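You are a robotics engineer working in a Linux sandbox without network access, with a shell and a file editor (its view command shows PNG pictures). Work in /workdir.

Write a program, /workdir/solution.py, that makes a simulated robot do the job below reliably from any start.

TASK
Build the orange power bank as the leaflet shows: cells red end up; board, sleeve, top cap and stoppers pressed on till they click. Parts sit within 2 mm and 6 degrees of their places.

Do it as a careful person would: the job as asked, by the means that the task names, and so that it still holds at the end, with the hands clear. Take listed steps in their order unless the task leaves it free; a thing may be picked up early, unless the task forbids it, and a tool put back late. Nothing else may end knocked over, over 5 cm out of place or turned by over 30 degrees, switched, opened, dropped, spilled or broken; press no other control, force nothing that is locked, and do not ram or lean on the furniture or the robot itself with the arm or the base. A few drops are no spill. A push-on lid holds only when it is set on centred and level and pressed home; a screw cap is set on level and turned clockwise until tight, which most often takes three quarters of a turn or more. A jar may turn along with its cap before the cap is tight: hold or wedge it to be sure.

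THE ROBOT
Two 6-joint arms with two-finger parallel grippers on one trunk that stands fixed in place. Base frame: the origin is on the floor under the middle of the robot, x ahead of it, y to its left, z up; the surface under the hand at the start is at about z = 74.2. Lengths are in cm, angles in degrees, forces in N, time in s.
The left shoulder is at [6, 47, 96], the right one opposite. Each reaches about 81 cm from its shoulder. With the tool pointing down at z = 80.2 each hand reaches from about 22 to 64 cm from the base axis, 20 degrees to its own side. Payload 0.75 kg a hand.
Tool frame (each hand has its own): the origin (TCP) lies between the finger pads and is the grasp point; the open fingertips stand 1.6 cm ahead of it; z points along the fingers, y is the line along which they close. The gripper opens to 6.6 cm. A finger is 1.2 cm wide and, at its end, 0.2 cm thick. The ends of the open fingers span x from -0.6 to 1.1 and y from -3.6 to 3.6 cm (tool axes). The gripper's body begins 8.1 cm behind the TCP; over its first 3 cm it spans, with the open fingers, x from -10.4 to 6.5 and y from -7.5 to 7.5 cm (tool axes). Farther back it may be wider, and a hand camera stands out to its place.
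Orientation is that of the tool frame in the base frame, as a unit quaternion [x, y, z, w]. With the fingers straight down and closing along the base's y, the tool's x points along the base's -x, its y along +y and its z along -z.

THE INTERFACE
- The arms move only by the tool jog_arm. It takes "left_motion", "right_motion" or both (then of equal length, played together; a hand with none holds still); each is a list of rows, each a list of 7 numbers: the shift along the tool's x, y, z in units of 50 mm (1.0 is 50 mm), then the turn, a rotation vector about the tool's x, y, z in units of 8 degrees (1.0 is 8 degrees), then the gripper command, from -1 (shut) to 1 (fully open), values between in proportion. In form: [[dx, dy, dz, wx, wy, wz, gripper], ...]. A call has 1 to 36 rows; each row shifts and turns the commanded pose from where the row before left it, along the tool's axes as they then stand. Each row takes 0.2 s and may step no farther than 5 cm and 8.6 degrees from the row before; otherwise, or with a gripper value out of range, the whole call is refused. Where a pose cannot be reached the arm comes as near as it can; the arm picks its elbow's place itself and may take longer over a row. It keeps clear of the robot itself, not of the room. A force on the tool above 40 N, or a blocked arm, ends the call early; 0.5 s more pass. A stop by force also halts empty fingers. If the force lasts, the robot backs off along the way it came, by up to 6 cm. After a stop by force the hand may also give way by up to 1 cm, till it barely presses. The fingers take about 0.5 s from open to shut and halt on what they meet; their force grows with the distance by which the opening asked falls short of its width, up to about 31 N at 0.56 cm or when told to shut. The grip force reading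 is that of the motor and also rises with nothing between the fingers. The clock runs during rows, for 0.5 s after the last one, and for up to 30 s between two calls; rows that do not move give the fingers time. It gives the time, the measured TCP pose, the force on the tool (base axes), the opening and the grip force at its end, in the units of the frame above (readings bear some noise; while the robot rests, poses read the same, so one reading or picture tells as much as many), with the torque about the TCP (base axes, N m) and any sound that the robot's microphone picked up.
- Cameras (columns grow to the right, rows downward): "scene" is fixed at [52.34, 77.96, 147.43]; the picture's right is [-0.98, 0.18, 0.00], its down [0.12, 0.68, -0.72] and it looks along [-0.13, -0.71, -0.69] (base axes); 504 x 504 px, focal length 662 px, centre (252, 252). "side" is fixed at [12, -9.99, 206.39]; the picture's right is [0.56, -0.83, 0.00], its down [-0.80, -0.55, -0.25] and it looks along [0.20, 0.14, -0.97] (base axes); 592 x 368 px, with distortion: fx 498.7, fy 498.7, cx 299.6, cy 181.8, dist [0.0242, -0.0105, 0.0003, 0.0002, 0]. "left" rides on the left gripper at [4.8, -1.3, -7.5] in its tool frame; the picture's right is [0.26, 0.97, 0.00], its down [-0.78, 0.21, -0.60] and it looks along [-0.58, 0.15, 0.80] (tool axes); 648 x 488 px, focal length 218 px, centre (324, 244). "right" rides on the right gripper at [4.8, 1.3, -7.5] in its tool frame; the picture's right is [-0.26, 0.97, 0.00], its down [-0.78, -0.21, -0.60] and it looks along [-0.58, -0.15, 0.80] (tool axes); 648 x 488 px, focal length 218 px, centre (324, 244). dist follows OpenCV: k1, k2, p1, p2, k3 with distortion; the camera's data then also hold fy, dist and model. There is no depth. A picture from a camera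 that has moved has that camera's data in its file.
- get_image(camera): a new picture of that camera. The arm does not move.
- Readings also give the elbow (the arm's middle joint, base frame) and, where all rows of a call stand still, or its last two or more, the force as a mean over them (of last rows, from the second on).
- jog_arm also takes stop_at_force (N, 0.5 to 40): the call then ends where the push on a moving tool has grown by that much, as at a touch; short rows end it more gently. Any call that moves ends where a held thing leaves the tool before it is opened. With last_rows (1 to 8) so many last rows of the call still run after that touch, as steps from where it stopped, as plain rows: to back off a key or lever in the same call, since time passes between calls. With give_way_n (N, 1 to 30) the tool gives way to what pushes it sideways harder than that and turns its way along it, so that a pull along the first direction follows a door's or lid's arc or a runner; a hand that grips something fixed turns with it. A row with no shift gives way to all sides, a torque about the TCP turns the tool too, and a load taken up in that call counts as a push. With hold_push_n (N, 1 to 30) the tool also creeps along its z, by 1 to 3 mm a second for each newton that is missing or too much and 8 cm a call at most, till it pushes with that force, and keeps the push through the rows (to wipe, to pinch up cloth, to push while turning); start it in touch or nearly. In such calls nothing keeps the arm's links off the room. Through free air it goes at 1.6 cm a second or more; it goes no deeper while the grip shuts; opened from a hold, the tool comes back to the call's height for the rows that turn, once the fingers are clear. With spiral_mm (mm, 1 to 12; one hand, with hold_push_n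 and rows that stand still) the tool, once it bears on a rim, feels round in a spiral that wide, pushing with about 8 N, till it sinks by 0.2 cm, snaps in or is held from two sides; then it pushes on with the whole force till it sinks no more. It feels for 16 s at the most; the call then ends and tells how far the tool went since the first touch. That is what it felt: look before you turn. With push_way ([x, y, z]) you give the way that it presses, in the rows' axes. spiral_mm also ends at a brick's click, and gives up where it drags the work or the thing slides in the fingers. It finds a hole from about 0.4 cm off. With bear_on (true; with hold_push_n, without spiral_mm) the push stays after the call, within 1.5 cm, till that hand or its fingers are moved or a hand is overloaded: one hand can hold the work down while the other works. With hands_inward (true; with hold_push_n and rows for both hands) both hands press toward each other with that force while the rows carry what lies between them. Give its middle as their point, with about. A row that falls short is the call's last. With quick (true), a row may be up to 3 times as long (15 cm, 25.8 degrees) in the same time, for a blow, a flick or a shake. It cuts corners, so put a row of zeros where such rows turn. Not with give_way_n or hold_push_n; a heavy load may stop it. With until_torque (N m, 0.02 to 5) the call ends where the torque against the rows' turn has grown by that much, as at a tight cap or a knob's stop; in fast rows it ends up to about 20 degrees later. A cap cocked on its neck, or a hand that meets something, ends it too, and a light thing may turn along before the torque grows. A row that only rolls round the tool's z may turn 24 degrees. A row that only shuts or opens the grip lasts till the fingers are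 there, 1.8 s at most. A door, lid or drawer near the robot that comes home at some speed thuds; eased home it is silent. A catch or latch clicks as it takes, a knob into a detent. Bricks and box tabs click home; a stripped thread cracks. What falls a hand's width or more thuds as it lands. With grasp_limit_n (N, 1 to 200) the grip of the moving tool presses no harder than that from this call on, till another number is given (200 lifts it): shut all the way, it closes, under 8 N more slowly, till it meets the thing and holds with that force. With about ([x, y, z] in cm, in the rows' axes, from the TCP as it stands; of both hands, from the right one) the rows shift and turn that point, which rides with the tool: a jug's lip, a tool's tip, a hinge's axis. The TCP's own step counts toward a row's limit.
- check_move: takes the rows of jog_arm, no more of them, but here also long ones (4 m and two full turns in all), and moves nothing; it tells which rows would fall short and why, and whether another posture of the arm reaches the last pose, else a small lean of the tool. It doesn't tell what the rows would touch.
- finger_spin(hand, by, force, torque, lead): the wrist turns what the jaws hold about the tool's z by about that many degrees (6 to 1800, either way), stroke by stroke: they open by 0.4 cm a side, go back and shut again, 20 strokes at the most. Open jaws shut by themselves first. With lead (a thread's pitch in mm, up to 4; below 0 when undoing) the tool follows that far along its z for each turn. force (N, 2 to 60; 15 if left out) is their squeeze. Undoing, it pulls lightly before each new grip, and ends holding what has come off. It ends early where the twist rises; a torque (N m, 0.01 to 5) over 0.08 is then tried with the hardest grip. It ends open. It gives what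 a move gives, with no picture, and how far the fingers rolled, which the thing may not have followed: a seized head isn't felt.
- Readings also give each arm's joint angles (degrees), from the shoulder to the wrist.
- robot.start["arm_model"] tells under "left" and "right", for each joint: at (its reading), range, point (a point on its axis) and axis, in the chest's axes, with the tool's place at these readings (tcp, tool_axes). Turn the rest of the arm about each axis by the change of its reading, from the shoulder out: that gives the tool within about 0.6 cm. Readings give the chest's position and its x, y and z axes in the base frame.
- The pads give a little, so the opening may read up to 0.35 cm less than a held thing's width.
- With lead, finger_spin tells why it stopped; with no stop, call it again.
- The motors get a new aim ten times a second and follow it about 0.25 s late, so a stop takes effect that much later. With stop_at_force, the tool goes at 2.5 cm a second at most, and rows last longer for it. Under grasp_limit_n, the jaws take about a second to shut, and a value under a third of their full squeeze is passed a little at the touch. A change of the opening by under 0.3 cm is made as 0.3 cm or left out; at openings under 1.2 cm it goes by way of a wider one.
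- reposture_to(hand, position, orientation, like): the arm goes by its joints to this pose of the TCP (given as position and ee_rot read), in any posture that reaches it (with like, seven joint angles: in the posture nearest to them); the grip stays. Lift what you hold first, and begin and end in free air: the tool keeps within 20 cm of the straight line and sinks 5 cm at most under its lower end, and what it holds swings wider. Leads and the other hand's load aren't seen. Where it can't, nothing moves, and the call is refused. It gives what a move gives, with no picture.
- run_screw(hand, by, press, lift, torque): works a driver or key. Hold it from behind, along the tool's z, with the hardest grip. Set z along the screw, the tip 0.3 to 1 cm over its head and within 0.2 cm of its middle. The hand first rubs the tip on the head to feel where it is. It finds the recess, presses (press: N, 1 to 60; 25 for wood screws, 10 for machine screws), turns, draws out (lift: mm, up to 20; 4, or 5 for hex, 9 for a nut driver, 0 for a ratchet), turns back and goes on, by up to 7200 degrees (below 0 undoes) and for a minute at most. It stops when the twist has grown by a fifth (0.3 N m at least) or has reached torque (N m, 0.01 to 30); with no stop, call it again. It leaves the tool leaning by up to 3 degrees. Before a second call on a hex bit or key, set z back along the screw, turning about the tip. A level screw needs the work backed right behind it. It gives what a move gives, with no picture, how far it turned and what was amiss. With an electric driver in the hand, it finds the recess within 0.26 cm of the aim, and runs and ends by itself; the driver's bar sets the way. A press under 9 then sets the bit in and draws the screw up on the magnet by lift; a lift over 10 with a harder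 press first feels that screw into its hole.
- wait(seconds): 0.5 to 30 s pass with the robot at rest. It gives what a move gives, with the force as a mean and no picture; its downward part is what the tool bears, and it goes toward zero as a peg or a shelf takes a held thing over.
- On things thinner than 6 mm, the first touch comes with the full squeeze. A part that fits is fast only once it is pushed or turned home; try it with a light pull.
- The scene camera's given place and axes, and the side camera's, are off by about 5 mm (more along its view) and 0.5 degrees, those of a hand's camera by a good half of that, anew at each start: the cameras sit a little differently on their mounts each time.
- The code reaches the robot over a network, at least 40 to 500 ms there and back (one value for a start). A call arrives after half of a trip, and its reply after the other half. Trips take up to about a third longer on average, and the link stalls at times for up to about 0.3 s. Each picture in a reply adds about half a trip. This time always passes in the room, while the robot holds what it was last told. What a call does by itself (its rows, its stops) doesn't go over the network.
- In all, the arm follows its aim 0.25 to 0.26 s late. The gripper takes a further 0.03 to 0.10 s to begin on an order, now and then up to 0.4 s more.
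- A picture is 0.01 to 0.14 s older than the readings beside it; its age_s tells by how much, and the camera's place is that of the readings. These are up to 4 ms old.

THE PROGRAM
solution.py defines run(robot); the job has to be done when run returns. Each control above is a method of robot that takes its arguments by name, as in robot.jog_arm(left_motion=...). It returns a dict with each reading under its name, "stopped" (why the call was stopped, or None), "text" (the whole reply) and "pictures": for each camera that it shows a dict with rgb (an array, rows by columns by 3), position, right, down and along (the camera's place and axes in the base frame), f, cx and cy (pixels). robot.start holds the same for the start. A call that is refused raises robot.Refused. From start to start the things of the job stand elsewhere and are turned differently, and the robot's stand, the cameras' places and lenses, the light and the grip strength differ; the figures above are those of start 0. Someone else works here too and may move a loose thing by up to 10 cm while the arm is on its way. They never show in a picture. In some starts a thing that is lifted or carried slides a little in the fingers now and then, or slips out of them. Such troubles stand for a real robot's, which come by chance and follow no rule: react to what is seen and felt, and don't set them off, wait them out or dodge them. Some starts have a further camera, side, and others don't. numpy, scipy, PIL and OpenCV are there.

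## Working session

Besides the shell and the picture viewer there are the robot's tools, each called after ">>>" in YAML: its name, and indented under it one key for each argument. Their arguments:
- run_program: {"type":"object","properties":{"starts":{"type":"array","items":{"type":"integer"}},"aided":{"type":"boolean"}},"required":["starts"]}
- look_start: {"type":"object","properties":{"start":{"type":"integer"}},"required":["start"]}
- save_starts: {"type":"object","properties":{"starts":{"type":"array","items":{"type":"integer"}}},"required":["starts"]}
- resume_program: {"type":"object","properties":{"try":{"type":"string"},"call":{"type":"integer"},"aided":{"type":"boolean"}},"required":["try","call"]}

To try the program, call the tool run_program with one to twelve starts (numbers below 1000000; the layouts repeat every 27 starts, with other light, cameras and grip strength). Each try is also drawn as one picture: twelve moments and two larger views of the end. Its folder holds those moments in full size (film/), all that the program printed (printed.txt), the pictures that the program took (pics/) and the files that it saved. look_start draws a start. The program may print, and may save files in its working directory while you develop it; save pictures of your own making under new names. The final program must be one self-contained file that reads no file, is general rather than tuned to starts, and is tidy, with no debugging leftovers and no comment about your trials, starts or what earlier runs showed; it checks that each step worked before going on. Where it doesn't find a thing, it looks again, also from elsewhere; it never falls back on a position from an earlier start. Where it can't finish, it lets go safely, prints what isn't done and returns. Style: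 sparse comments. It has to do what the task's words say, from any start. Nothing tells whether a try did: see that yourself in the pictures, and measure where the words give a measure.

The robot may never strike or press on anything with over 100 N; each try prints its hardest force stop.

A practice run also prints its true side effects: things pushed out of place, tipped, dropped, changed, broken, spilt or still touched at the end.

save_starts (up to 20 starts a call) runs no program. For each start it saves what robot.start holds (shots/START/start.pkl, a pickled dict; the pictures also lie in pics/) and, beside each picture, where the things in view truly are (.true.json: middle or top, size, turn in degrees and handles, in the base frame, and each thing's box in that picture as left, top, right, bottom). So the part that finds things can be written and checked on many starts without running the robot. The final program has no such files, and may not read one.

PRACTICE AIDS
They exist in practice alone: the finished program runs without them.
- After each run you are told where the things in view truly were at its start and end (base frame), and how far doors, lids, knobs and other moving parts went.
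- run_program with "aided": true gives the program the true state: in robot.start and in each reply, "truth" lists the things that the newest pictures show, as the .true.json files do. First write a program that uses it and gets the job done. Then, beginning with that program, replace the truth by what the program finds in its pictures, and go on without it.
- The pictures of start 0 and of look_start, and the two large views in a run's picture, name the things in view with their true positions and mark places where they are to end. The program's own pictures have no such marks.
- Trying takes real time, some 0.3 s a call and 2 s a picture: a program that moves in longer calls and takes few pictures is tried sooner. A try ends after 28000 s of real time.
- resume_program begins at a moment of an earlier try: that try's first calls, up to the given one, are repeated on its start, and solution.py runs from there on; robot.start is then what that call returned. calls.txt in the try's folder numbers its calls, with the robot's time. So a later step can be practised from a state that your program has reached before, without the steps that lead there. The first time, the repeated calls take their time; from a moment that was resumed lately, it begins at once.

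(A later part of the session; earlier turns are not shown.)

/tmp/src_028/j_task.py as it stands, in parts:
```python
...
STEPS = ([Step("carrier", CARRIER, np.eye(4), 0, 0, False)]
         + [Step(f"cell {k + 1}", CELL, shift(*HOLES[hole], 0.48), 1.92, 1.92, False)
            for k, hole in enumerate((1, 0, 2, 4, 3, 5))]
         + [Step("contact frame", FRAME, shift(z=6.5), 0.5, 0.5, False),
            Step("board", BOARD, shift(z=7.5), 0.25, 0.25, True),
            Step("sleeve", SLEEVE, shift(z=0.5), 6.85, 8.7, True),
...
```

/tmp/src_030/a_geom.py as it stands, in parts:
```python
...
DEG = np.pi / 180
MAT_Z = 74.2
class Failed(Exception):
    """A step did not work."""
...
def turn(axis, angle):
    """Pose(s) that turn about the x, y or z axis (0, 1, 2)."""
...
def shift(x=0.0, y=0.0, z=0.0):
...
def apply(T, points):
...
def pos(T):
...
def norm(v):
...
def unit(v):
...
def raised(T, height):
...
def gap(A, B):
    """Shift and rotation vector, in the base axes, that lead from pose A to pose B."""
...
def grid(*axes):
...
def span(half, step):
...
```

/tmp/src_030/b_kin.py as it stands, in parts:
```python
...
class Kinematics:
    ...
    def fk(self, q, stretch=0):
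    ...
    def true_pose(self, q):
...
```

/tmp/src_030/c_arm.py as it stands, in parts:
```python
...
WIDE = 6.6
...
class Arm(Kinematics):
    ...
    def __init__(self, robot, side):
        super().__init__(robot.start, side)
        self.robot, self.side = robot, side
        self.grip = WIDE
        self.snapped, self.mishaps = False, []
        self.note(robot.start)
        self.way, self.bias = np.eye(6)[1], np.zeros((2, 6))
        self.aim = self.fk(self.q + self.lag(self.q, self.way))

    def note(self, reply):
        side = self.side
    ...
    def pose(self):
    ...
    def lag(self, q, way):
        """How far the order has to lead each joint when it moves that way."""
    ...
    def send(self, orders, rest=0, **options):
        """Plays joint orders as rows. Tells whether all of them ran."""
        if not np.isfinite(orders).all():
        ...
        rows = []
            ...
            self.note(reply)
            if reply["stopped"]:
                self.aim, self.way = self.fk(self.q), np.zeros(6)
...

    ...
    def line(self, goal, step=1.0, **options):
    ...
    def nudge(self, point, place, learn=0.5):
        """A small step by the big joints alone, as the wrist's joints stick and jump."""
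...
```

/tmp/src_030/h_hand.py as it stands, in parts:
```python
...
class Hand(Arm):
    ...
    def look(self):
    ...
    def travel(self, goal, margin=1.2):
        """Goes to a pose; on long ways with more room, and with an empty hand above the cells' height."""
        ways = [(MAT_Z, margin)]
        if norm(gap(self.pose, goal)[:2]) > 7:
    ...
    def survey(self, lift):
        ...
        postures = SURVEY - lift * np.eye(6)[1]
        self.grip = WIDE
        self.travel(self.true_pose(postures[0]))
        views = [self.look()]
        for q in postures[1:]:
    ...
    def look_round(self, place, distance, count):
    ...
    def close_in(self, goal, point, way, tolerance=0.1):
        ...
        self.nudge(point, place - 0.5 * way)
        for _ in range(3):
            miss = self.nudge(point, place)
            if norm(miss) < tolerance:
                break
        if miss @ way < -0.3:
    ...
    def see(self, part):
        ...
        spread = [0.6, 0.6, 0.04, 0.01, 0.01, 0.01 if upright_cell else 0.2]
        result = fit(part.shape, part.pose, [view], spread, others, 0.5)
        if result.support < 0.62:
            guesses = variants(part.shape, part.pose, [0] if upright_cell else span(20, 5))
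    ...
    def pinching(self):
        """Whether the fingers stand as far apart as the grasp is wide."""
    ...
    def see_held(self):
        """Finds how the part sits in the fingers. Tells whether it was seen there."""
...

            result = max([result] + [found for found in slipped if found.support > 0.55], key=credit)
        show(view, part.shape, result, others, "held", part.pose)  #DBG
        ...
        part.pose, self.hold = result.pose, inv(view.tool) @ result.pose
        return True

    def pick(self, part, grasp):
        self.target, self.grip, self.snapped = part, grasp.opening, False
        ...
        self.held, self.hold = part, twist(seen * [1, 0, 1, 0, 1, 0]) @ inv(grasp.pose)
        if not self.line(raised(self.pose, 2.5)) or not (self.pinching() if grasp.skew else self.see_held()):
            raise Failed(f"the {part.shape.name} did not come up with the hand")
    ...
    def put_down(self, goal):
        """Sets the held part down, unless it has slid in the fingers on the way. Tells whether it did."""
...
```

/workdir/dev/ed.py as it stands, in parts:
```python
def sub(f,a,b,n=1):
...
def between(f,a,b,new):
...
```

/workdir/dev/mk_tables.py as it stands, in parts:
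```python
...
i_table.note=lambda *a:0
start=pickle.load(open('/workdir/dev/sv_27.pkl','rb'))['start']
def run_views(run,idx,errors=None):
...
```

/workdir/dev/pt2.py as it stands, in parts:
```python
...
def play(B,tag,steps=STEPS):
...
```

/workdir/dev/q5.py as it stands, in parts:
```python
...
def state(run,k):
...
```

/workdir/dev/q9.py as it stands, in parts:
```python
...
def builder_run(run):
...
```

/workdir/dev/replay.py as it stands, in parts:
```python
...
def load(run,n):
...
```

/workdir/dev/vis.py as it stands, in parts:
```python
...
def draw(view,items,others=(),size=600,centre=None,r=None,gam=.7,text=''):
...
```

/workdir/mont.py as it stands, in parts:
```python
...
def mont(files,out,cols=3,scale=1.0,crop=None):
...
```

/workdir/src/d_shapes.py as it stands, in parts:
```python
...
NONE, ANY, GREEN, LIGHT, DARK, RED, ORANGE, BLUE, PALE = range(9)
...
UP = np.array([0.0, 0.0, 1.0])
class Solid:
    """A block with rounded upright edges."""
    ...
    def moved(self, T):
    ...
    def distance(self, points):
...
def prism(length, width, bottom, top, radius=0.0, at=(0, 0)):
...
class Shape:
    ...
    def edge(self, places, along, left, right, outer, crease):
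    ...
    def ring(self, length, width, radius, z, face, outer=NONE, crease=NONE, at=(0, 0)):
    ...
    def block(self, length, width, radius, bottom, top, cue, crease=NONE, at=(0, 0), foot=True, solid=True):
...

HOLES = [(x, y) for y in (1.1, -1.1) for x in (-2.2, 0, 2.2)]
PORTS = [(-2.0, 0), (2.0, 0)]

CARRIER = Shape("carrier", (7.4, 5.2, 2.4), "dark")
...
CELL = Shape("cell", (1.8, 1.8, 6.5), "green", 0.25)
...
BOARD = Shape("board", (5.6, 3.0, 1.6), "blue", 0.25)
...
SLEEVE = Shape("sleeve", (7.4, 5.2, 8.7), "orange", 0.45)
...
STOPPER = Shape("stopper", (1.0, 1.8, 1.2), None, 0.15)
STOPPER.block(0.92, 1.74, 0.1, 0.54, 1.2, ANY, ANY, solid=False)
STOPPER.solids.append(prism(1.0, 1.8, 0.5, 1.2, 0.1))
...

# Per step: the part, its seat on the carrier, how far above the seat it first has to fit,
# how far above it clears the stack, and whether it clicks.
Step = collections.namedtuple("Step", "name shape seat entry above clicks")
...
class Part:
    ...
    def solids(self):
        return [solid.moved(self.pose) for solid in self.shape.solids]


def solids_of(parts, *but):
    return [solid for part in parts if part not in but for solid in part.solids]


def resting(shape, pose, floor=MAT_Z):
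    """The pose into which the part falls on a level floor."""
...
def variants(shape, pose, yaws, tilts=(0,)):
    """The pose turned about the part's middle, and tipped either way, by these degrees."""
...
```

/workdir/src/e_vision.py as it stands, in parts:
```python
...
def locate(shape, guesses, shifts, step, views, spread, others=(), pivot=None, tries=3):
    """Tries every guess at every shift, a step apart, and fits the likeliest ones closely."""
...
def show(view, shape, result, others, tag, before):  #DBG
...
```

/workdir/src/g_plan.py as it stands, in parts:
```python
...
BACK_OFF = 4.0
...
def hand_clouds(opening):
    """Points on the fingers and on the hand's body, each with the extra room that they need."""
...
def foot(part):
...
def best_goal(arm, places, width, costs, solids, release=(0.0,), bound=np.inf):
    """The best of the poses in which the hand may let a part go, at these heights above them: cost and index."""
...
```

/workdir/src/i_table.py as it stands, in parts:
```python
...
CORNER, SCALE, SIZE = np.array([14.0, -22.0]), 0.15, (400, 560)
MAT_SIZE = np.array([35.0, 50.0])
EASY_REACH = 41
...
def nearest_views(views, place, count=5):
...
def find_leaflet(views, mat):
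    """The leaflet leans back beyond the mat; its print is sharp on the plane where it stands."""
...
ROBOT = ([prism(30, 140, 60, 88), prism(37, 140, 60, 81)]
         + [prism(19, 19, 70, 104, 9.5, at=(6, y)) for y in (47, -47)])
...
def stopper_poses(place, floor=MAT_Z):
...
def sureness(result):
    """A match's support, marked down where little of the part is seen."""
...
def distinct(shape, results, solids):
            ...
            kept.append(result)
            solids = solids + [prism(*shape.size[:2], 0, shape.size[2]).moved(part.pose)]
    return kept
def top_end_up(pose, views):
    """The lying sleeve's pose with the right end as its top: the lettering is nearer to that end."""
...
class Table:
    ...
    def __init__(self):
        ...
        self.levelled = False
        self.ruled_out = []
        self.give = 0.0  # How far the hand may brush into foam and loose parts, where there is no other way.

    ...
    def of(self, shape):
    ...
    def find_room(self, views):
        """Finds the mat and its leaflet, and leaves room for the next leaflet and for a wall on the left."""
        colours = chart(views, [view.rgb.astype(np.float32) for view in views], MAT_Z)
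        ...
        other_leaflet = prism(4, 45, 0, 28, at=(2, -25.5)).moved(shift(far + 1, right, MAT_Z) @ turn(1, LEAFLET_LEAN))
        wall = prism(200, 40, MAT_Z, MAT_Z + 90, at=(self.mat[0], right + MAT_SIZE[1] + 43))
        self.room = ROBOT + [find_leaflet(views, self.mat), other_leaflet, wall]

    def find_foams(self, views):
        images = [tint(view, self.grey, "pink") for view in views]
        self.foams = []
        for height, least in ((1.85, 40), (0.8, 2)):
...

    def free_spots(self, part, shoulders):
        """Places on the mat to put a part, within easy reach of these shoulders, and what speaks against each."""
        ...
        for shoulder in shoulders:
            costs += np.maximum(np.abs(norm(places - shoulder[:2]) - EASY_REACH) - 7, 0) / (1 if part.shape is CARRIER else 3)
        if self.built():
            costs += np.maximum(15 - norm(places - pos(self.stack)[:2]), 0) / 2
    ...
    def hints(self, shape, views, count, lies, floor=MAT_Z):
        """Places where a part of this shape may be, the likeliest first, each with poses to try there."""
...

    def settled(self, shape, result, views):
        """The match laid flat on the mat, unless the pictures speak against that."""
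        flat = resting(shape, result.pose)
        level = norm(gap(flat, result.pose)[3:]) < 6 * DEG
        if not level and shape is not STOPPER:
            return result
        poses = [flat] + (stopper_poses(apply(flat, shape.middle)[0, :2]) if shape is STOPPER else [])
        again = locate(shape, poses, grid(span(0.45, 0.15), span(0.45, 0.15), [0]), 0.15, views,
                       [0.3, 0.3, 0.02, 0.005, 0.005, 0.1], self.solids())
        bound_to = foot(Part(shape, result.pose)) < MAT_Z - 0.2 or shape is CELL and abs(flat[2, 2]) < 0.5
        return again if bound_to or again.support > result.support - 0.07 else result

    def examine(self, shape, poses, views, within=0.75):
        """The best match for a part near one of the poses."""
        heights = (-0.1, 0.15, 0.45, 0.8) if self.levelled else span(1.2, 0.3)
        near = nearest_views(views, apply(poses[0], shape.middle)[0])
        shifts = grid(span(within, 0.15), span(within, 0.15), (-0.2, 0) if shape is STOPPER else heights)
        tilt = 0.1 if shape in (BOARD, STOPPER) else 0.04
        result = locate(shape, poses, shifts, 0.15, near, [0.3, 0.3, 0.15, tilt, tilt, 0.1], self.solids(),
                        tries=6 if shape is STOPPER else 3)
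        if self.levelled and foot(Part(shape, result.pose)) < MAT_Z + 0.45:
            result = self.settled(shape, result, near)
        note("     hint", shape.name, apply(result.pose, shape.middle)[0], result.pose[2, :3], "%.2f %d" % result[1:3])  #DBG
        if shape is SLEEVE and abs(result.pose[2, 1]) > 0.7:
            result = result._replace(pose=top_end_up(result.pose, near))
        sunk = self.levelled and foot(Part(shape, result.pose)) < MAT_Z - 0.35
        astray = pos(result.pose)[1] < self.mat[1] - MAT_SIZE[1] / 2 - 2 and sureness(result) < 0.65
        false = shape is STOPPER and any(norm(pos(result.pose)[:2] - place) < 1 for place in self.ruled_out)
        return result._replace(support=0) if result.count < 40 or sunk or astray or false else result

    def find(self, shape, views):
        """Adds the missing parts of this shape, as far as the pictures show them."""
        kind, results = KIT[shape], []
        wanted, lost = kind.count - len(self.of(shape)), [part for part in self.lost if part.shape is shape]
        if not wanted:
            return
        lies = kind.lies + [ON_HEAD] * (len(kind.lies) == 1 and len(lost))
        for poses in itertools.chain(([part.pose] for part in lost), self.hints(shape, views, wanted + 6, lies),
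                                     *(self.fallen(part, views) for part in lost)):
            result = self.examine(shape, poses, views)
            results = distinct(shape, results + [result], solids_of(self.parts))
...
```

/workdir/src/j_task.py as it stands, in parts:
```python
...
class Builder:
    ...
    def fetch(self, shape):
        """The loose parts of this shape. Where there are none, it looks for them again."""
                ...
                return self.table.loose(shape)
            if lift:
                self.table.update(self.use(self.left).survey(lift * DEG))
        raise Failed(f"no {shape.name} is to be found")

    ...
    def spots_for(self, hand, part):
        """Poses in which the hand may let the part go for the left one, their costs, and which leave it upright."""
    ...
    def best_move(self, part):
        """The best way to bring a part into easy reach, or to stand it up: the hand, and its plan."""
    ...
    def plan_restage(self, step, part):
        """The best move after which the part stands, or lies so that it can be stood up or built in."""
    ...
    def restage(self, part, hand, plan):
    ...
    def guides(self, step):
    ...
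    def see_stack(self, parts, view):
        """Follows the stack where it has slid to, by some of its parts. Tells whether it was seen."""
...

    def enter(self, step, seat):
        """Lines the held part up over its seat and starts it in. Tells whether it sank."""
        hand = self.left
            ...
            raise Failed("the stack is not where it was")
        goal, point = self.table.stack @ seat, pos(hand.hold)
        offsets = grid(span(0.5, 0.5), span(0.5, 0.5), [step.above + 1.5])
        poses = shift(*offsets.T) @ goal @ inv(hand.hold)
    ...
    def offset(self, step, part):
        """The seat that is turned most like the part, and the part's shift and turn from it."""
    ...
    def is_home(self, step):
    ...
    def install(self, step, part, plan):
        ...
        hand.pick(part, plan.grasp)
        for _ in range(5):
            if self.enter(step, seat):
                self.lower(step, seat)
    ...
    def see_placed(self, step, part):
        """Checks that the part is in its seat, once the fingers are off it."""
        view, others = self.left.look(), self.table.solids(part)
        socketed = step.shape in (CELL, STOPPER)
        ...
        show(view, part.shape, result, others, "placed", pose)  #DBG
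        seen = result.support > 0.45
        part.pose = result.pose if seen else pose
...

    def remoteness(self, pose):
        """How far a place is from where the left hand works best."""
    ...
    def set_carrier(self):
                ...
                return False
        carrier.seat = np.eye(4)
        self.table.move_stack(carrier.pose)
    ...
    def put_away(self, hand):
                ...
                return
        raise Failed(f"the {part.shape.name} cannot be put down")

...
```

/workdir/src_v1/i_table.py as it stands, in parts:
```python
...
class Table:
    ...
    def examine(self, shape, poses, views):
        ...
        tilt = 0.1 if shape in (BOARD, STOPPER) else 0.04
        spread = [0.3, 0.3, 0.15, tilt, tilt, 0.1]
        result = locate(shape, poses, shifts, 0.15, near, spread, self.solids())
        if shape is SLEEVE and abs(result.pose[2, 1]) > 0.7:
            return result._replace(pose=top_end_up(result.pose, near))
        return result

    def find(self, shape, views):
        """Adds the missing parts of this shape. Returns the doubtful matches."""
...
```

```bash
cd /workdir && cat > /tmp/e3.py <<'EOF'
import sys; sys.path.insert(0,'/workdir/dev')
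from ed import *
# --- anchor
sub('c_arm.py','''        self.aim = self.fk(self.q + self.lag(self.q, self.way))

    def note(''','''        self.aim = self.pose

    def anchor(self):
        """Orders the arm to stay where it is. Rows only change the order, which a stop leaves unknown."""
        order = self.q + self.lag(self.q, self.way)
        self.aim = self.fk(order)
        try:
            self.note(self.robot.reposture_to(
                hand=self.side, position=pos(self.aim).tolist(), like=np.insert(order / DEG, 2, 0).tolist(),
                orientation=Rotation.from_matrix(self.aim[:3, :3]).as_quat().tolist()))
        except self.robot.Refused as refusal:
            note("   TEXT anchor refused", refusal)  #DBG
            self.aim = self.fk(self.q)

    def note(''')
between('c_arm.py','''            if reply["stopped"]:''','''        return True

    def follow''','''            if reply["stopped"] or "out of reach" in reply["text"]:
                self.way = np.zeros(6)
                self.anchor()
                return False
''')
sub('h_hand.py','''        self.grip = WIDE
        self.travel(self.true_pose(postures[0]))''','''        self.grip = WIDE
        self.anchor()
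        self.travel(self.true_pose(postures[0]))''')
sub('h_hand.py','''        for _ in range(3):
            miss = self.nudge(point, place)
            if norm(miss) < tolerance:
                break''','''        for tries in range(5):
            miss = self.nudge(point, place)
            if norm(miss) < tolerance * (1 if tries < 2 else 2):
                break''')
# --- shelf and routes
sub('i_table.py','''and leaves room for the next leaflet and for a wall on the left."""''','''and leaves room for the next leaflet and for the shelf on the left."""''')
between('i_table.py','''        wall = prism(200''','''

    def find_foams''','''        shelf = prism(60, 40, MAT_Z, MAT_Z + 90, at=self.mat + [-38, MAT_SIZE[1] / 2 + 36])
        self.room = ROBOT + [find_leaflet(views, self.mat), other_leaflet, shelf]''')
sub('h_hand.py','''        ways = [(MAT_Z, margin)]''','''        ways = [(MAT_Z, margin), (MAT_Z + 11, 0.1)]''')
# --- stopper model
sub('d_shapes.py','''

HOLES = [''','''
    def box(self, length, width, bottom, top):
        """The lower and the upright edges of a sharp block that may be seen from any side."""
        self.ring(length, width, 0, bottom, "foot", ANY, ANY)
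        count = int((top - bottom) / self.step)
        z = bottom + (np.arange(count) + 0.5) / count * (top - bottom)
        for before, after in itertools.pairwise(turn(2, np.arange(5) * np.pi / 2)[:, :3, 0]):
            corner = (before + after) * [length / 2, width / 2, 0]
            self.edge(corner + z[:, None] * UP, UP * (top - bottom) / count, before, after, ANY, ANY)


HOLES = [''')
between('d_shapes.py','STOPPER.block(0.92','''
# Per step''','''STOPPER.ring(0.92, 1.74, 0.1, 1.2, "top", ANY, ANY)
STOPPER.box(0.92, 1.74, 0.54, 1.2)
STOPPER.ring(0.45, 1.2, 0, 0.5, "foot", NONE, ANY)
STOPPER.box(0.45, 1.2, 0, 0.5)
STOPPER.solids += [prism(1.0, 1.8, 0.5, 1.2, 0.1), prism(0.45, 1.2, 0, 0.5)]
''')
# --- floor, overlap
between('i_table.py','    def settled(','''    def find(self, shape, views):''','''    def settled(self, shape, result, views):
        """The match laid flat on the mat, or on the bare table beside it, unless the pictures speak against that."""
        flat = resting(shape, result.pose)
        place = apply(flat, shape.middle)[0, :2]
        if norm(gap(flat, result.pose)[3:]) > 6 * DEG and shape is not STOPPER:
            return result
        beyond = (np.abs(place - self.mat) - MAT_SIZE / 2).max()
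        heights = [0] * int(beyond < 1.5) + [-MAT_THICKNESS] * int(beyond > -0.5)
        again = locate(shape, [flat] + (stopper_poses(place) if shape is STOPPER else []),
                       grid(span(0.45, 0.15), span(0.45, 0.15), heights), 0.15, views,
                       [0.3, 0.3, 0.02, 0.005, 0.005, 0.1], self.solids())
        sunk = foot(Part(shape, result.pose)) < MAT_Z + min(heights) - 0.2
        lying_cell = shape is CELL and abs(flat[2, 2]) < 0.5
        return again if sunk or lying_cell or again.support > result.support - 0.07 else result

    def is_absurd(self, shape, result):
        """Whether a match cannot be the part: in the table, in another thing, or among the other job's things."""
        part = Part(shape, result.pose)
        place, others = pos(part.middle), solids_of(self.parts)
        if shape is STOPPER:
            body = apply(part.middle, shape.body)
            buried = np.min([solid.distance(body) for solid in others] + [np.ones(len(body))], 0) < 0
            if buried.mean() > 0.35 or any(norm(place - pos(other.middle)) < 1.3 for other in self.of(shape)):
                return True
            if any(norm(place[:2] - other) < 1 for other in self.ruled_out):
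                return True
        astray = place[1] < self.mat[1] - MAT_SIZE[1] / 2 - 2 and sureness(result) < 0.65
        return result.count < 40 or astray or self.levelled and foot(part) < MAT_Z - 0.5

    def examine(self, shape, poses, views, within=0.75):
        """The best match for a part near one of the poses."""
        heights = (-0.1, 0.15, 0.45, 0.8) if self.levelled else span(1.2, 0.3)
        near = nearest_views(views, apply(poses[0], shape.middle)[0])
        shifts = grid(span(within, 0.15), span(within, 0.15), (-0.2, 0) if shape is STOPPER else heights)
        tilt = 0.1 if shape in (BOARD, STOPPER) else 0.04
        result = locate(shape, poses, shifts, 0.15, near, [0.3, 0.3, 0.15, tilt, tilt, 0.1], self.solids(),
                        tries=6 if shape is STOPPER else 3)
        if self.levelled and foot(Part(shape, result.pose)) < MAT_Z + 0.45:
            result = self.settled(shape, result, near)
        note("     hint", shape.name, apply(result.pose, shape.middle)[0], result.pose[2, :3], "%.2f %d" % result[1:3])  #DBG
        if shape is SLEEVE and abs(result.pose[2, 1]) > 0.7:
            result = result._replace(pose=top_end_up(result.pose, near))
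        return result._replace(support=0) if self.is_absurd(shape, result) else result

''')
sub('i_table.py','MAT_SIZE = np.array([35.0, 50.0])','MAT_SIZE, MAT_THICKNESS = np.array([35.0, 50.0]), 0.2')
EOF
python /tmp/e3.py && grep -n "import" src/a_geom.py && cat dev/mk_tables.py | head -40 && grep -n "def recalibrate" -A28 src/f_calib.py
```

```text
5:import collections
6:import contextlib
7:import copy
8:import functools
9:import itertools
10:import re
12:import cv2
13:import numpy as np
14:from scipy.ndimage import gaussian_filter1d
15:from scipy.optimize import least_squares
16:from scipy.spatial.distance import cdist
17:from scipy.spatial.transform import Rotation
# builds table pickles (dev/tab_L.pkl) from saved surveys
from sv import *
from j_task import *
import i_table,glob
i_table.note=lambda *a:0
start=pickle.load(open('/workdir/dev/sv_27.pkl','rb'))['start']
def run_views(run,idx,errors=None):
    D=[pickle.load(open(f'/workdir/runs/{run}/view{k:03d}.pkl','rb')) for k in idx]
    A=Arm(FakeRobot(start),D[0]['side']);A.set_errors(D[-1]['errors'] if errors is None else errors);V=[]
    for d in D:
        A.q=d['q'];A.opening=d['opening'];V.append(View(A,dict(rgb=cv2.imdecode(d['png'],1),f=d['f'],cx=324,cy=244)))
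    return A,V,D
def save(A,V,n):
    tb=Table();tb.find_room(V)
    for s in (SLEEVE,CELL,CARRIER,CAP): tb.find(s,V)
    recalibrate(A,V,tb.parts);tb.levelled=True;tb.update(V)
    pickle.dump((A.errors,tb.mat,tb.grey,[(s.pose,s.half,s.radius) for s in tb.room],[(s.pose,s.half,s.radius) for s in tb.foams],[(p.shape.name,p.pose) for p in tb.parts]),open(f'/workdir/dev/tab_{n%27}.pkl','wb'));print(n,len(tb.parts),len(tb.foams),tb.mat,flush=True)
if __name__=='__main__':
  for a in sys.argv[1:]:
    if a.isdigit(): save(*load_sv(int(a)),int(a))
    else:
        e=pickle.load(open(f'/workdir/runs/{a}/view015.pkl','rb'))['errors'];save(*run_views(a,range(1,15),e)[:2],int(a.split('start')[1]))
124:def recalibrate(arm, views, parts):
125-    """Refines the arm's errors and the parts' poses together, by the parts' edges and the mat under them."""
126-    level(arm, parts)
127-    readings, errors = np.array([view.q for view in views]), arm.errors
128-    for k, slack in enumerate([0.3, 0.2, 0.1, 0, 0, 0]):
129-        _, moves = cameras(arm, errors, readings)
130-        for view in views:
131-            view.place()
132-        if k % 3 == 0:
133-            sights = [[edges_in_sight(part.shape, part.pose, view, solids_of(parts, part)) for view in views]
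134-                      for part in parts]
135-        H, g, links = np.diag(ERROR_SPREAD ** -2), -errors / ERROR_SPREAD ** 2, []
136-        for part, sight in zip(parts, sights):
137-            rest = gap(part.middle, resting(part.shape, part.pose) @ shift(*part.shape.middle))
138-            firm = np.array([0, 0, 1 / 0.01, 1 / 0.003, 1 / 0.003, 0]) ** 2
139-            own = np.diag(4 + firm / (1 + norm(rest * [0, 0, 1, 4, 4, 0] / (0.05 + slack)) ** 4) ** 2)
140-            pull, link = own @ rest, 0
141-            for view, move, seen in zip(views, moves, sight):
142-                A, b, _, _ = edge_terms(view, part.pose, seen, pos(part.middle), slack)
143-                # The readings' own scatter bounds what one picture can tell.
144-                damping = np.linalg.inv(np.eye(6) + A * READING_SCATTER ** 2)
145-                A, b = damping @ A, damping @ b
146-                D = -np.vstack([move[:3] + np.cross(move[3:].T, pos(part.middle) - pos(view.pose)).T, move[3:]])
147-                own, pull, link = own + A, pull + b, link + A @ D
148-                H, g = H + D.T @ A @ D, g + D.T @ b
149-            solver = np.linalg.inv(own)
150-            H, g = H - link.T @ solver @ link, g - link.T @ solver @ pull
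151-            links.append((solver @ pull, solver @ link))
152-        step = np.linalg.solve(H, g)
```

```bash
cd /workdir && cat > dev/q11.py <<'EOF'
# stopper finding on the saved survey and close views of runs
from q5 import *
import json,re,time
def truth(n):
    d=json.load(open(glob.glob(f'/workdir/shots/{n%27}/pics/*scene.true.json')[0]))
    return [t for t in (d if isinstance(d,list) else d['things']) if 'stopper' in t['name']]
for run in sys.argv[1:]:
    n=int(run.split('start')[1]);T=truth(n)
    H,tb=state(run,15);e=H.errors
    V=run_views(run,range(1,15),e)[1]
    tb.parts=[p for p in tb.parts if p.shape is not STOPPER]
    def tag(r):
        c=apply(r.pose,STOPPER.middle)[0];t=min(T,key=lambda t:norm(c[:2]-t['centre'][:2]));ok=norm(c[:2]-t['centre'][:2])<1.6
        return ('T%d'%t['tilt'] if ok else 'f')+'/%.0f:%.2f/%d'%(np.arccos(np.clip(r.pose[2,2],-1,1))/DEG,r.support,r.count)+(' z%.2f'%c[2] if ok else '')
    t0=time.time();out=[tag(tb.examine(STOPPER,poses,V)) for poses in tb.hints(STOPPER,V,8,None)]
    print(run,'%.0fs'%(time.time()-t0),' | '.join(out))
    log=open(f'/workdir/runs/{run}/log.txt').read().split('#### done 0')[0]
    for k in sorted(set(map(int,re.findall(r'inspect\d+ stopper #(\d+)',log)))):
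        A,W,D=run_views(run,range(k-3,k+1),e)
        eye=W[0].tool;place=np.mean([apply(w.tool,np.array([0,0,4.]))[0] for w in W],0)
        p=min([q for nme,q in D[0]['parts'] if nme=='stopper'],key=lambda q:norm(pos(q)-place))
        print('    close',k,tag(tb.examine(STOPPER,[p]+stopper_poses(apply(p,STOPPER.middle)[0,:2]),W,1.5)),flush=True)
EOF
cd dev && (python q11.py 031_start135 031_start137 031_start139 031_start141 031_start143 > /tmp/o1 2>&1 & python q11.py 031_start136 031_start138 031_start140 031_start142 030_start129 > /tmp/o2 2>&1; wait); cat /tmp/o1 /tmp/o2
```

```text
031_start135 17s T0/0:0.80/152 z74.79 | T0/0:0.71/151 z74.80 | f/90:0.37/147 | f/90:0.29/174 | f/0:0.43/199 | f/87:0.57/176 | f/90:0.37/67 | f/90:0.34/203
    close 18 T0/0:0.81/252 z74.82
    close 22 T0/0:0.78/213 z74.83
031_start137 18s T0/0:0.77/184 z74.80 | T0/0:0.81/190 z74.79 | f/0:0.44/125 | f/180:0.48/321 | f/90:0.32/170 | f/0:0.41/95 | f/90:0.20/191 | f/0:0.41/73
    close 18 T0/0:0.76/238 z74.74
    close 22 T0/0:0.76/253 z74.77
031_start139 19s f/0:0.78/160 | f/0:0.61/180 | f/90:0.27/234 | f/180:0.38/231 | f/90:0.34/95 | f/180:0.53/138 | f/0:0.46/193 | f/90:0.44/203
    close 18 f/0:0.67/242
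    close 22 f/0:0.50/252
    close 26 f/0:0.50/149
031_start141 20s T0/0:0.73/196 z74.76 | T0/0:0.74/191 z74.80 | f/180:0.45/277 | f/180:0.48/271 | f/90:0.30/174 | f/0:0.36/109 | f/177:0.53/237 | f/90:0.25/207
    close 18 T0/0:0.75/251 z74.85
    close 22 T0/0:0.79/249 z74.81
031_start143 20s T0/0:0.79/191 z74.80 | T0/0:0.72/181 z74.78 | f/180:0.47/314 | f/0:0.22/161 | f/0:0.39/104 | f/0:0.32/187 | f/90:0.35/196 | f/90:0.43/94
    close 18 T0/0:0.75/248 z74.77
    close 22 T0/0:0.79/211 z74.77
031_start136 19s T0/0:0.73/177 z74.78 | T0/0:0.68/157 z74.80 | f/0:0.40/211 | f/180:0.44/149 | f/180:0.33/261 | f/0:0.00/38 | f/4:0.40/150 | f/90:0.37/191
    close 18 T0/0:0.74/171 z74.77
    close 22 T0/0:0.72/228 z74.85
031_start138 20s T0/0:0.79/190 z74.80 | T0/0:0.75/165 z74.79 | f/90:0.42/71 | f/180:0.45/188 | f/90:0.34/200 | f/90:0.39/239 | f/0:0.38/190 | f/0:0.51/151
    close 18 T0/0:0.74/245 z74.76
    close 22 T0/0:0.78/225 z74.81
031_start140 20s T0/0:0.70/146 z74.79 | T0/0:0.78/130 z74.80 | f/90:0.47/212 | f/90:0.25/188 | f/90:0.44/169 | f/90:0.43/221 | f/180:0.42/137 | f/90:0.30/217
    close 18 T0/0:0.80/245 z74.83
    close 22 f/81:0.46/263
    close 26 T0/0:0.67/233 z74.83
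031_start142 20s T90/90:0.77/237 z74.50 | T0/0:0.80/167 z74.79 | f/90:0.48/210 | f/180:0.38/191 | f/90:0.43/173 | f/180:0.00/101 | f/90:0.00/95 | f/0:0.29/151
    close 18 T0/0:0.80/218 z74.77
    close 22 T90/90:0.76/289 z74.50
    close 26 f/87:0.00/95
030_start129 18s f/180:0.57/212 | T0/0:0.62/173 z74.80 | f/180:0.43/266 | f/0:0.42/47 | f/90:0.39/129 | f/180:0.51/138 | f/90:0.43/94 | f/180:0.61/211
    close 18 T92/89:0.66/227 z74.76
    close 22 T0/0:0.70/254 z74.88
    close 26 f/0:0.60/202
```

```bash
cd /workdir && cat > dev/q12.py <<'EOF'
from q5 import *
import vis
from mont import mont
ims=[]
for a in sys.argv[1:]:
    run,k=a.split(':');k=int(k)
    H,tb=state(run,15);e=H.errors;tb.parts=[p for p in tb.parts if p.shape is not STOPPER]
    A,W,D=run_views(run,range(k-3,k+1),e)
    place=np.mean([apply(w.tool,np.array([0,0,4.]))[0] for w in W],0)
    p=min([q for nme,q in D[0]['parts'] if nme=='stopper'],key=lambda q:norm(pos(q)-place))
    r=tb.examine(STOPPER,[p]+stopper_poses(apply(p,STOPPER.middle)[0,:2]),W,1.5);print(a,pos(p),pos(r.pose),r.pose[2,:3],r.support,tb.mat)
    ims+=[vis.draw(w,[(STOPPER,r.pose)],[],500) for w in W]
mont(ims,'/workdir/v/a.png',4,.55)
EOF
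cd dev && python q12.py 031_start139:22 031_start139:26 030_start129:26
```

```text
031_start139:22 [60.26  9.07 74.19] [60.28  9.09 74.2 ] [-0.  0.  1.] 0.49944652015357194 [41.3  18.95]
031_start139:26 [58.73  2.03 74.7 ] [57.28  0.76 74.2 ] [-0. -0.  1.] 0.5031404907302945 [41.3  18.95]
030_start129:26 [57.66  6.85 74.5 ] [57.71  5.04 74.01] [-0.  0.  1.] 0.6015318962090801 [40.85 17.9 ]
```

View /workdir/v/a.png

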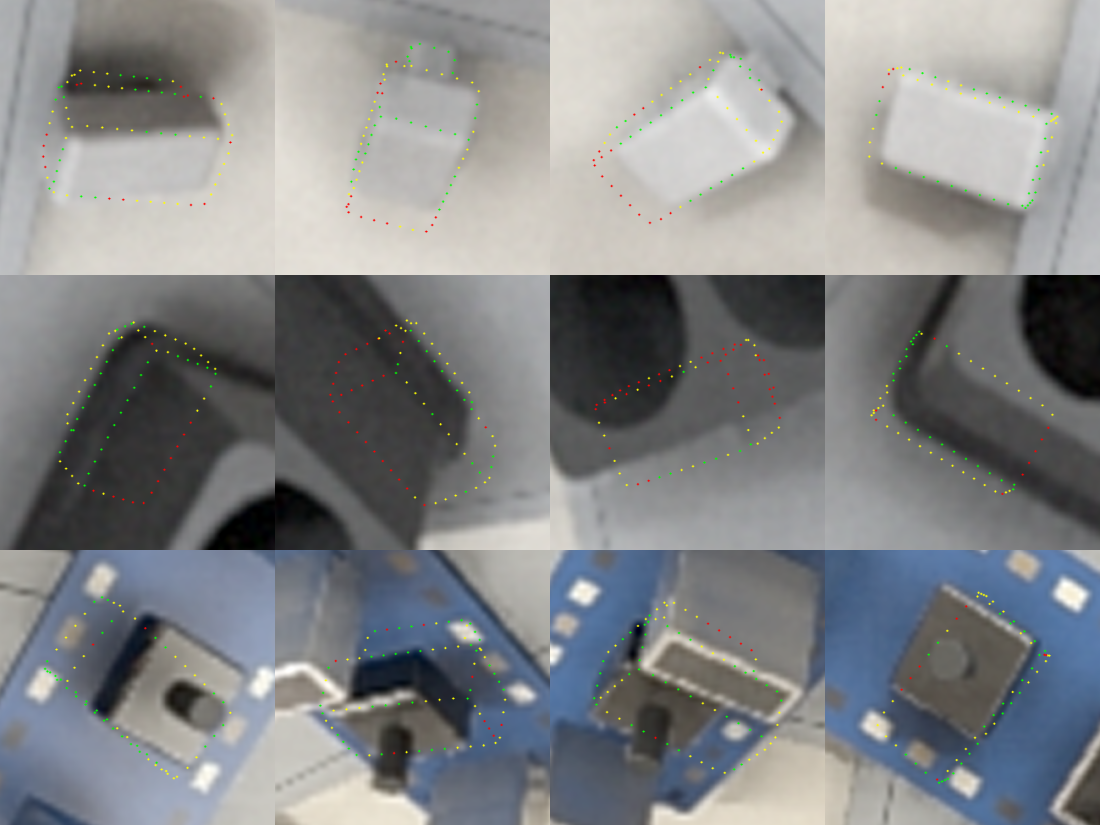

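```bash
cd /workdir && cat > /tmp/e4.py <<'EOF'
import sys; sys.path.insert(0,'/workdir/dev')
from ed import *
sub('d_shapes.py','''        return [solid.moved(self.pose) for solid in self.shape.solids]
''','''        return [solid.moved(self.pose) for solid in self.shape.solids]

    @property
    def hull(self):
        return Solid(self.middle, self.shape.size / 2)
''')
sub('i_table.py','''            solids = solids + [prism(*shape.size[:2], 0, shape.size[2]).moved(part.pose)]''','''            solids = solids + [part.hull]''')
sub('i_table.py','''        place, others = pos(part.middle), solids_of(self.parts)
        if shape is STOPPER:
            body = apply(part.middle, shape.body)
            buried = np.min([solid.distance(body) for solid in others] + [np.ones(len(body))], 0) < 0
''','''        place = pos(part.middle)
        if shape is STOPPER:
            buried = np.any([other.hull.distance(apply(part.middle, shape.body)) < 0 for other in self.parts], 0)
''')
sub('i_table.py','''        result = locate(shape, poses, shifts, 0.15, near, [0.3, 0.3, 0.15, tilt, tilt, 0.1], self.solids(),
                        tries=6 if shape is STOPPER else 3)
''','''        spread = [0.3, 0.3, 0.15, tilt, tilt, 0.1]
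        result = locate(shape, poses, shifts, 0.15, near, spread, self.solids(), tries=6 if shape is STOPPER else 3)
        if shape is STOPPER and 0.45 < result.support < 0.68:
            tipped = variants(shape, result.pose, (-6, 0, 6), (-20, -10, 10, 20))
            result = max(result, locate(shape, tipped, grid(*[span(0.2, 0.1)] * 3), 0.1, near, spread, self.solids()),
                         key=merit)
''')
EOF
python /tmp/e4.py; cd dev; sed -i 's/^import vis/import vis,i_table;i_table.note=print/' q12.py; python q12.py 031_start139:22 031_start139:26 030_start129:26 031_start139:18
```

```text
     hint stopper [60.06  9.08 74.85] [-0.01  0.25  0.97] 0.62 254
031_start139:22 [60.26  9.07 74.19] [59.91  9.07 74.27] [-0.01  0.25  0.97] 0.6167869308934779 [41.3  18.95]
     hint stopper [57.28  0.72 74.8 ] [-0. -0.  1.] 0.50 148
031_start139:26 [58.73  2.03 74.7 ] [57.29  0.72 74.2 ] [-0. -0.  1.] 0 [41.3  18.95]
     hint stopper [57.85  5.05 74.7 ] [-1.  0. -0.] 0.51 257
030_start129:26 [57.66  6.85 74.5 ] [57.3   5.29 74.7 ] [-1.  0. -0.] 0 [40.85 17.9 ]
     hint stopper [44.46  2.   74.83] [-0.  0.  1.] 0.67 242
031_start139:18 [44.42  1.99 74.2 ] [44.46  2.   74.23] [-0.  0.  1.] 0.665197085364337 [41.3  18.95]
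```

```bash
cd /workdir && cat > /tmp/e5.py <<'EOF'
import sys; sys.path.insert(0,'/workdir/dev')
from ed import *
sub('h_hand.py','''        result = fit(part.shape, part.pose, [view], spread, others, 0.5)
''','''        result = max((fit(part.shape, part.pose, [view], spread, others, slack) for slack in (0.15, 0.5)), key=merit)
''')
sub('h_hand.py','''            result = max([result] + [found for found in slipped if found.support > 0.55], key=credit)''',
'''            pads = apply(view.tool, grid((0.1, 0.5, 0.9), [0], (1.35, 0.6, -0.2)))
            result = max([result] + [found for found in slipped if found.support > 0.55
                                     and Part(part.shape, found.pose).hull.distance(pads).min() < 0], key=credit)''')
sub('h_hand.py','''        if not self.line(raised(self.pose, 2.5)) or not (self.pinching() if grasp.skew else self.see_held()):''',
'''        check = self.pinching if grasp.skew or part.shape is STOPPER else self.see_held
        if not self.line(raised(self.pose, 2.5)) or not check():''')
sub('i_table.py','''        self.ruled_out = []
''','''        self.ruled_out, self.lanes = [], []
''')
sub('i_table.py','''    def free_spots(self''','''    def site_costs(self, places, shoulder):
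        """What speaks against building at these places: the reach, and the room that the hand needs at other parts."""
        costs = np.maximum(np.abs(norm(places - shoulder[:2]) - EASY_REACH) - 5, 0)
        for weight, points in self.lanes:
            room = norm(places[:, None] - points[:, :2]).min(1, initial=99) - norm(CARRIER.size[:2]) / 2
            costs += weight * np.interp(room, [-4, 0, 1.5], [1, 0.6, 0])
        return costs

    def free_spots(self''')
sub('i_table.py','''- EASY_REACH) - 7, 0) / (1 if part.shape is CARRIER else 3)
''','''- EASY_REACH) - 7, 0) / 3
        if part.shape is CARRIER:
            costs += self.site_costs(places, shoulders[0])
''')
between('j_task.py','    def remoteness(','''        carrier.seat = np.eye(4)''','''    def mark_lanes(self):
        """Notes where the hand will have to come down low to take up the parts that follow the cells."""
        table, everything = self.table, self.table.parts
        table.parts = [part for part in everything if part.shape not in (CARRIER, CELL)]
        for part in table.parts:
            with contextlib.suppress(Failed):
                grasp = self.best_move(part)[1].grasp
                if grasp is not None:
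                    cloud = np.vstack([cloud for cloud, _ in hand_clouds(grasp.opening)])
                    points = apply(part.pose @ grasp.pose @ shift(z=[0, -BACK_OFF]), cloud).reshape(-1, 3)
                    table.lanes.append((2.5 if part.pose[2, 2] > 0.7 else 12, points[points[:, 2] < MAT_Z + 10.5]))
        table.parts = everything

    def set_carrier(self):
        """The carrier stays where it is unless there is a much better place to build."""
        carrier = self.fetch(CARRIER)[0]
        if not self.table.lanes:
            self.mark_lanes()

        def drawback(pose):
            return self.table.site_costs(pos(pose)[None, :2], self.left.shoulder)[0]

        note("  site", drawback(carrier.pose))  #DBG
        if drawback(carrier.pose) > 4 and carrier.moves < 4:
            hand, plan = self.plan_restage(STEPS[0], carrier)
            if plan.grasp is not None and drawback(plan.goal) < drawback(carrier.pose) - 3:
                self.restage(carrier, hand, plan)
                return False
''')
sub('j_task.py','''            if lift:
                self.table.update''','''            if lift:
                self.table.ruled_out = []
                self.table.update''')
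sub('j_task.py','''    def enter(self, step, seat):
        """Lines the held part up over its seat and starts it in. Tells whether it sank."""''','''    def enter(self, step, seat, aside):
        """Lines the held part up over its seat, or that far aside, and starts it in. Tells whether it sank."""''')
sub('j_task.py','''        goal, point = self.table.stack @ seat, pos(hand.hold)
''','''        across = unit(hand.pose[:3, 1] * [1, 1, 0])
        goal, point = shift(*aside @ np.array([np.cross(across, UP), across])) @ self.table.stack @ seat, pos(hand.hold)
''')
sub('j_task.py','''        for _ in range(5):
            if self.enter(step, seat):''','''        for aside in np.array([(0, 0), (0, 0), (0.15, 0), (-0.15, 0), (0, 0.13), (0, -0.13)]):
            if self.enter(step, seat, aside):''')
between('j_task.py','''        view, others = self.left.look(), self.table.solids(part)''','''        seen = result.support''','''        views, others, home = [self.left.look()], self.table.solids(part), self.is_home(step)
        socketed = step.shape in (CELL, STOPPER)
        if socketed:
            self.see_stack(self.guides(step), views[0])
        seat, off = self.offset(step, part)
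        pose = self.table.stack @ seat
        heights = [0] if home else np.arange(0, max(off[2], 0) + 0.1, 0.1)
        if step.shape is STOPPER and not home:  # One picture cannot tell whether it stands on the cap.
            views, heights = views + self.left.look_round(pos(pose), 5.0, 2), np.arange(0, 0.65, 0.1)
        tilt = 0.002 if home and step.shape is not CELL else 0.04
        result = locate(step.shape, [pose], grid(span(0.6, 0.1), span(0.6, 0.1), heights), 0.1, views,
                        [0.3, 0.3, 0.02, tilt, tilt, 0.1], others)
        show(views[0], part.shape, result, others, "placed", pose)  #DBG
''')
between('j_task.py','''        for _ in range(3):
            goals, costs, _ = self.spots_for(hand, part)''','''        raise Failed(f"the {part.shape.name} cannot be put down")''','''        for drop in (0, 0, 0.4, 0.4, 1.0):
            goals, costs, _ = self.spots_for(hand, part)
            if hand.grasp.skew:
                costs[norm(goals[:, 2, :3] - part.pose[2, :3]) > 0.5] = np.inf
            goals = raised(goals, drop)
            k = best_goal(hand, goals @ inv(hand.hold), hand.opening, costs, self.table.solids(part))[1]
            note("  put", k is not None and (pos(goals[k]), goals[k][2, :3]))  #DBG
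            if k is not None and hand.put_down(goals[k]):
                return
''')
EOF
python /tmp/e5.py; cd dev; cat > q13.py <<'EOF'
from q9 import *
j_task.note=lambda *a: print(*a,end=' ') if 'site' in a[0] else 0
for r in sys.argv[1:]:
    B=builder_run(r);tb=B.table
    far,right=tb.mat+MAT_SIZE*[.5,-.5];tb.room[-1]=prism(60, 40, MAT_Z, MAT_Z + 90, at=tb.mat + [-38, MAT_SIZE[1] / 2 + 36])
    play(B,r);print('    stack',pos(tb.stack))
EOF
(python q13.py 031_start135 031_start137 031_start139 031_start141 031_start143 > /tmp/o1 2>&1 & python q13.py 031_start136 031_start138 031_start140 031_start142 030_start129 > /tmp/o2 2>&1; wait); cat /tmp/o1 /tmp/o2
```

```text
  site 15.099438349587231   site 5.688079902454216 031_start135 83s car:L16/l6/s0 [30] ce1/0 ce2/0 ce1/0 ce2/0 ce5/0 ce4/12 fra:R19/l18/s0 fr4/6 bo3/0 sle:L62/l32/s0~ sle:R53/l32/s0~ sle:L22/l45/s0 sl4/0 ca6/0 st4/6 st5/12
    stack [33.5  34.25 74.2 ]
  site 11.891493787577947   site 4.73821568824407 031_start137 48s car:L16/l0/s0 [43] ce1/0 ce2/0 ce2/6 ce2/6 ce5/12 cel:L12/l36/s0 ce4/12 fr3/0 bo5/18 sle:L15/l45/s0 sl4/6 ca6/0 st2/0 st3/0
    stack [29.75 11.75 74.2 ]
  site 35.72101674050849   site 0.0 031_start139 73s car:R22/l24/s0 [44] ce1/0 ce1/0 ce2/6 ce2/0 ce5/6 ce4/0 fr5/6 bo3/6 sle:L45/l32/s20~ sle:L14/l45/s0 sl4/0 ca7/0 st4/6 sto:L13/l42/s0 st2/0
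    stack [26.3   8.45 74.2 ]
  site 14.1939500983412   site 7.3929302436193325 031_start141 47s car:L18/l0/s0 [53] ce1/0 ce2/6 ce2/6 ce2/0 ce5/18 cel:L13/l30/s0 ce5/6 fr4/6 bo5/18 sle:L38/l32/s0~ sle:L15/l45/s0 sl4/0 ca6/0 st2/0 st4/12
    stack [58.55 37.55 74.2 ]
  site 17.23699221304293   site 4.393328207072716 031_start143 57s car:L10/l6/s0 [38] ce1/0 ce2/0 ce1/0 ce2/0 ce5/6 ce5/12 fra:L7/l6/s0 fr3/6 bo3/0 sle:R26/l32/s0 sl4/6 ca7/0 st5/6 sto:L12/l42/s0 st3/0
    stack [36.95 24.8  74.2 ]
  site 13.931123176756508   site 4.539839517458098 031_start136 71s car:L11/l12/s0 [34] ce1/0 ce1/0 ce2/0 ce2/0 ce5/0 ce5/12 fr5/18 bo3/6 sle:L13/l45/s0 sl4/0 ca6/0 st5/12 sto:L23/l6/s30 st2/0
    stack [32.45 25.7  74.2 ]
  site 3.347164361480745 031_start138 56s [45] ce1/0 ce1/0 ce2/0 ce2/0 ce5/6 ce5/18 fr3/6 bo3/0 sle:R29/l45/s0 sl4/6 ca6/0 st3/0 st4/12
    stack [39.35 16.94 74.2 ]
  site 24.364514939515033   site 2.5699514143397684 031_start140 45s car:L29/l36/s20 [47] ce1/0 ce2/0 ce1/0 ce2/0 ce5/6 ce8/30 fr3/6 boa:L7/l3/s0 bo2/0 sle:L45/l32/s-10~ sle:L14/l45/s0 sl4/0 ca6/0 st3/0 st3/6
    stack [25.85  4.85 74.2 ]
  site 5.712618384525115 031_start142 65s [30] ce1/0 ce2/0 ce2/0 ce2/0 ce5/0 ce5/12 fr3/0 bo2/0 sle:L13/l45/s0 sl4/0 ca6/0 st3/6 sto:L11/l36/s0 st2/0
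    stack [33.07 33.41 74.2 ]
  site 17.76197634745453   site 6.548355323443843 030_start129 45s car:L10/l6/s0 [48] ce1/0 ce1/0 ce2/6 ce2/0 ce5/6 ce7/24 fr4/6 boa:L11/l24/s0 bo2/6 sle:L18/l32/s0 sl4/0 ca6/0 st3/6 st8/24
    stack [40.85 13.4  74.2 ]
```

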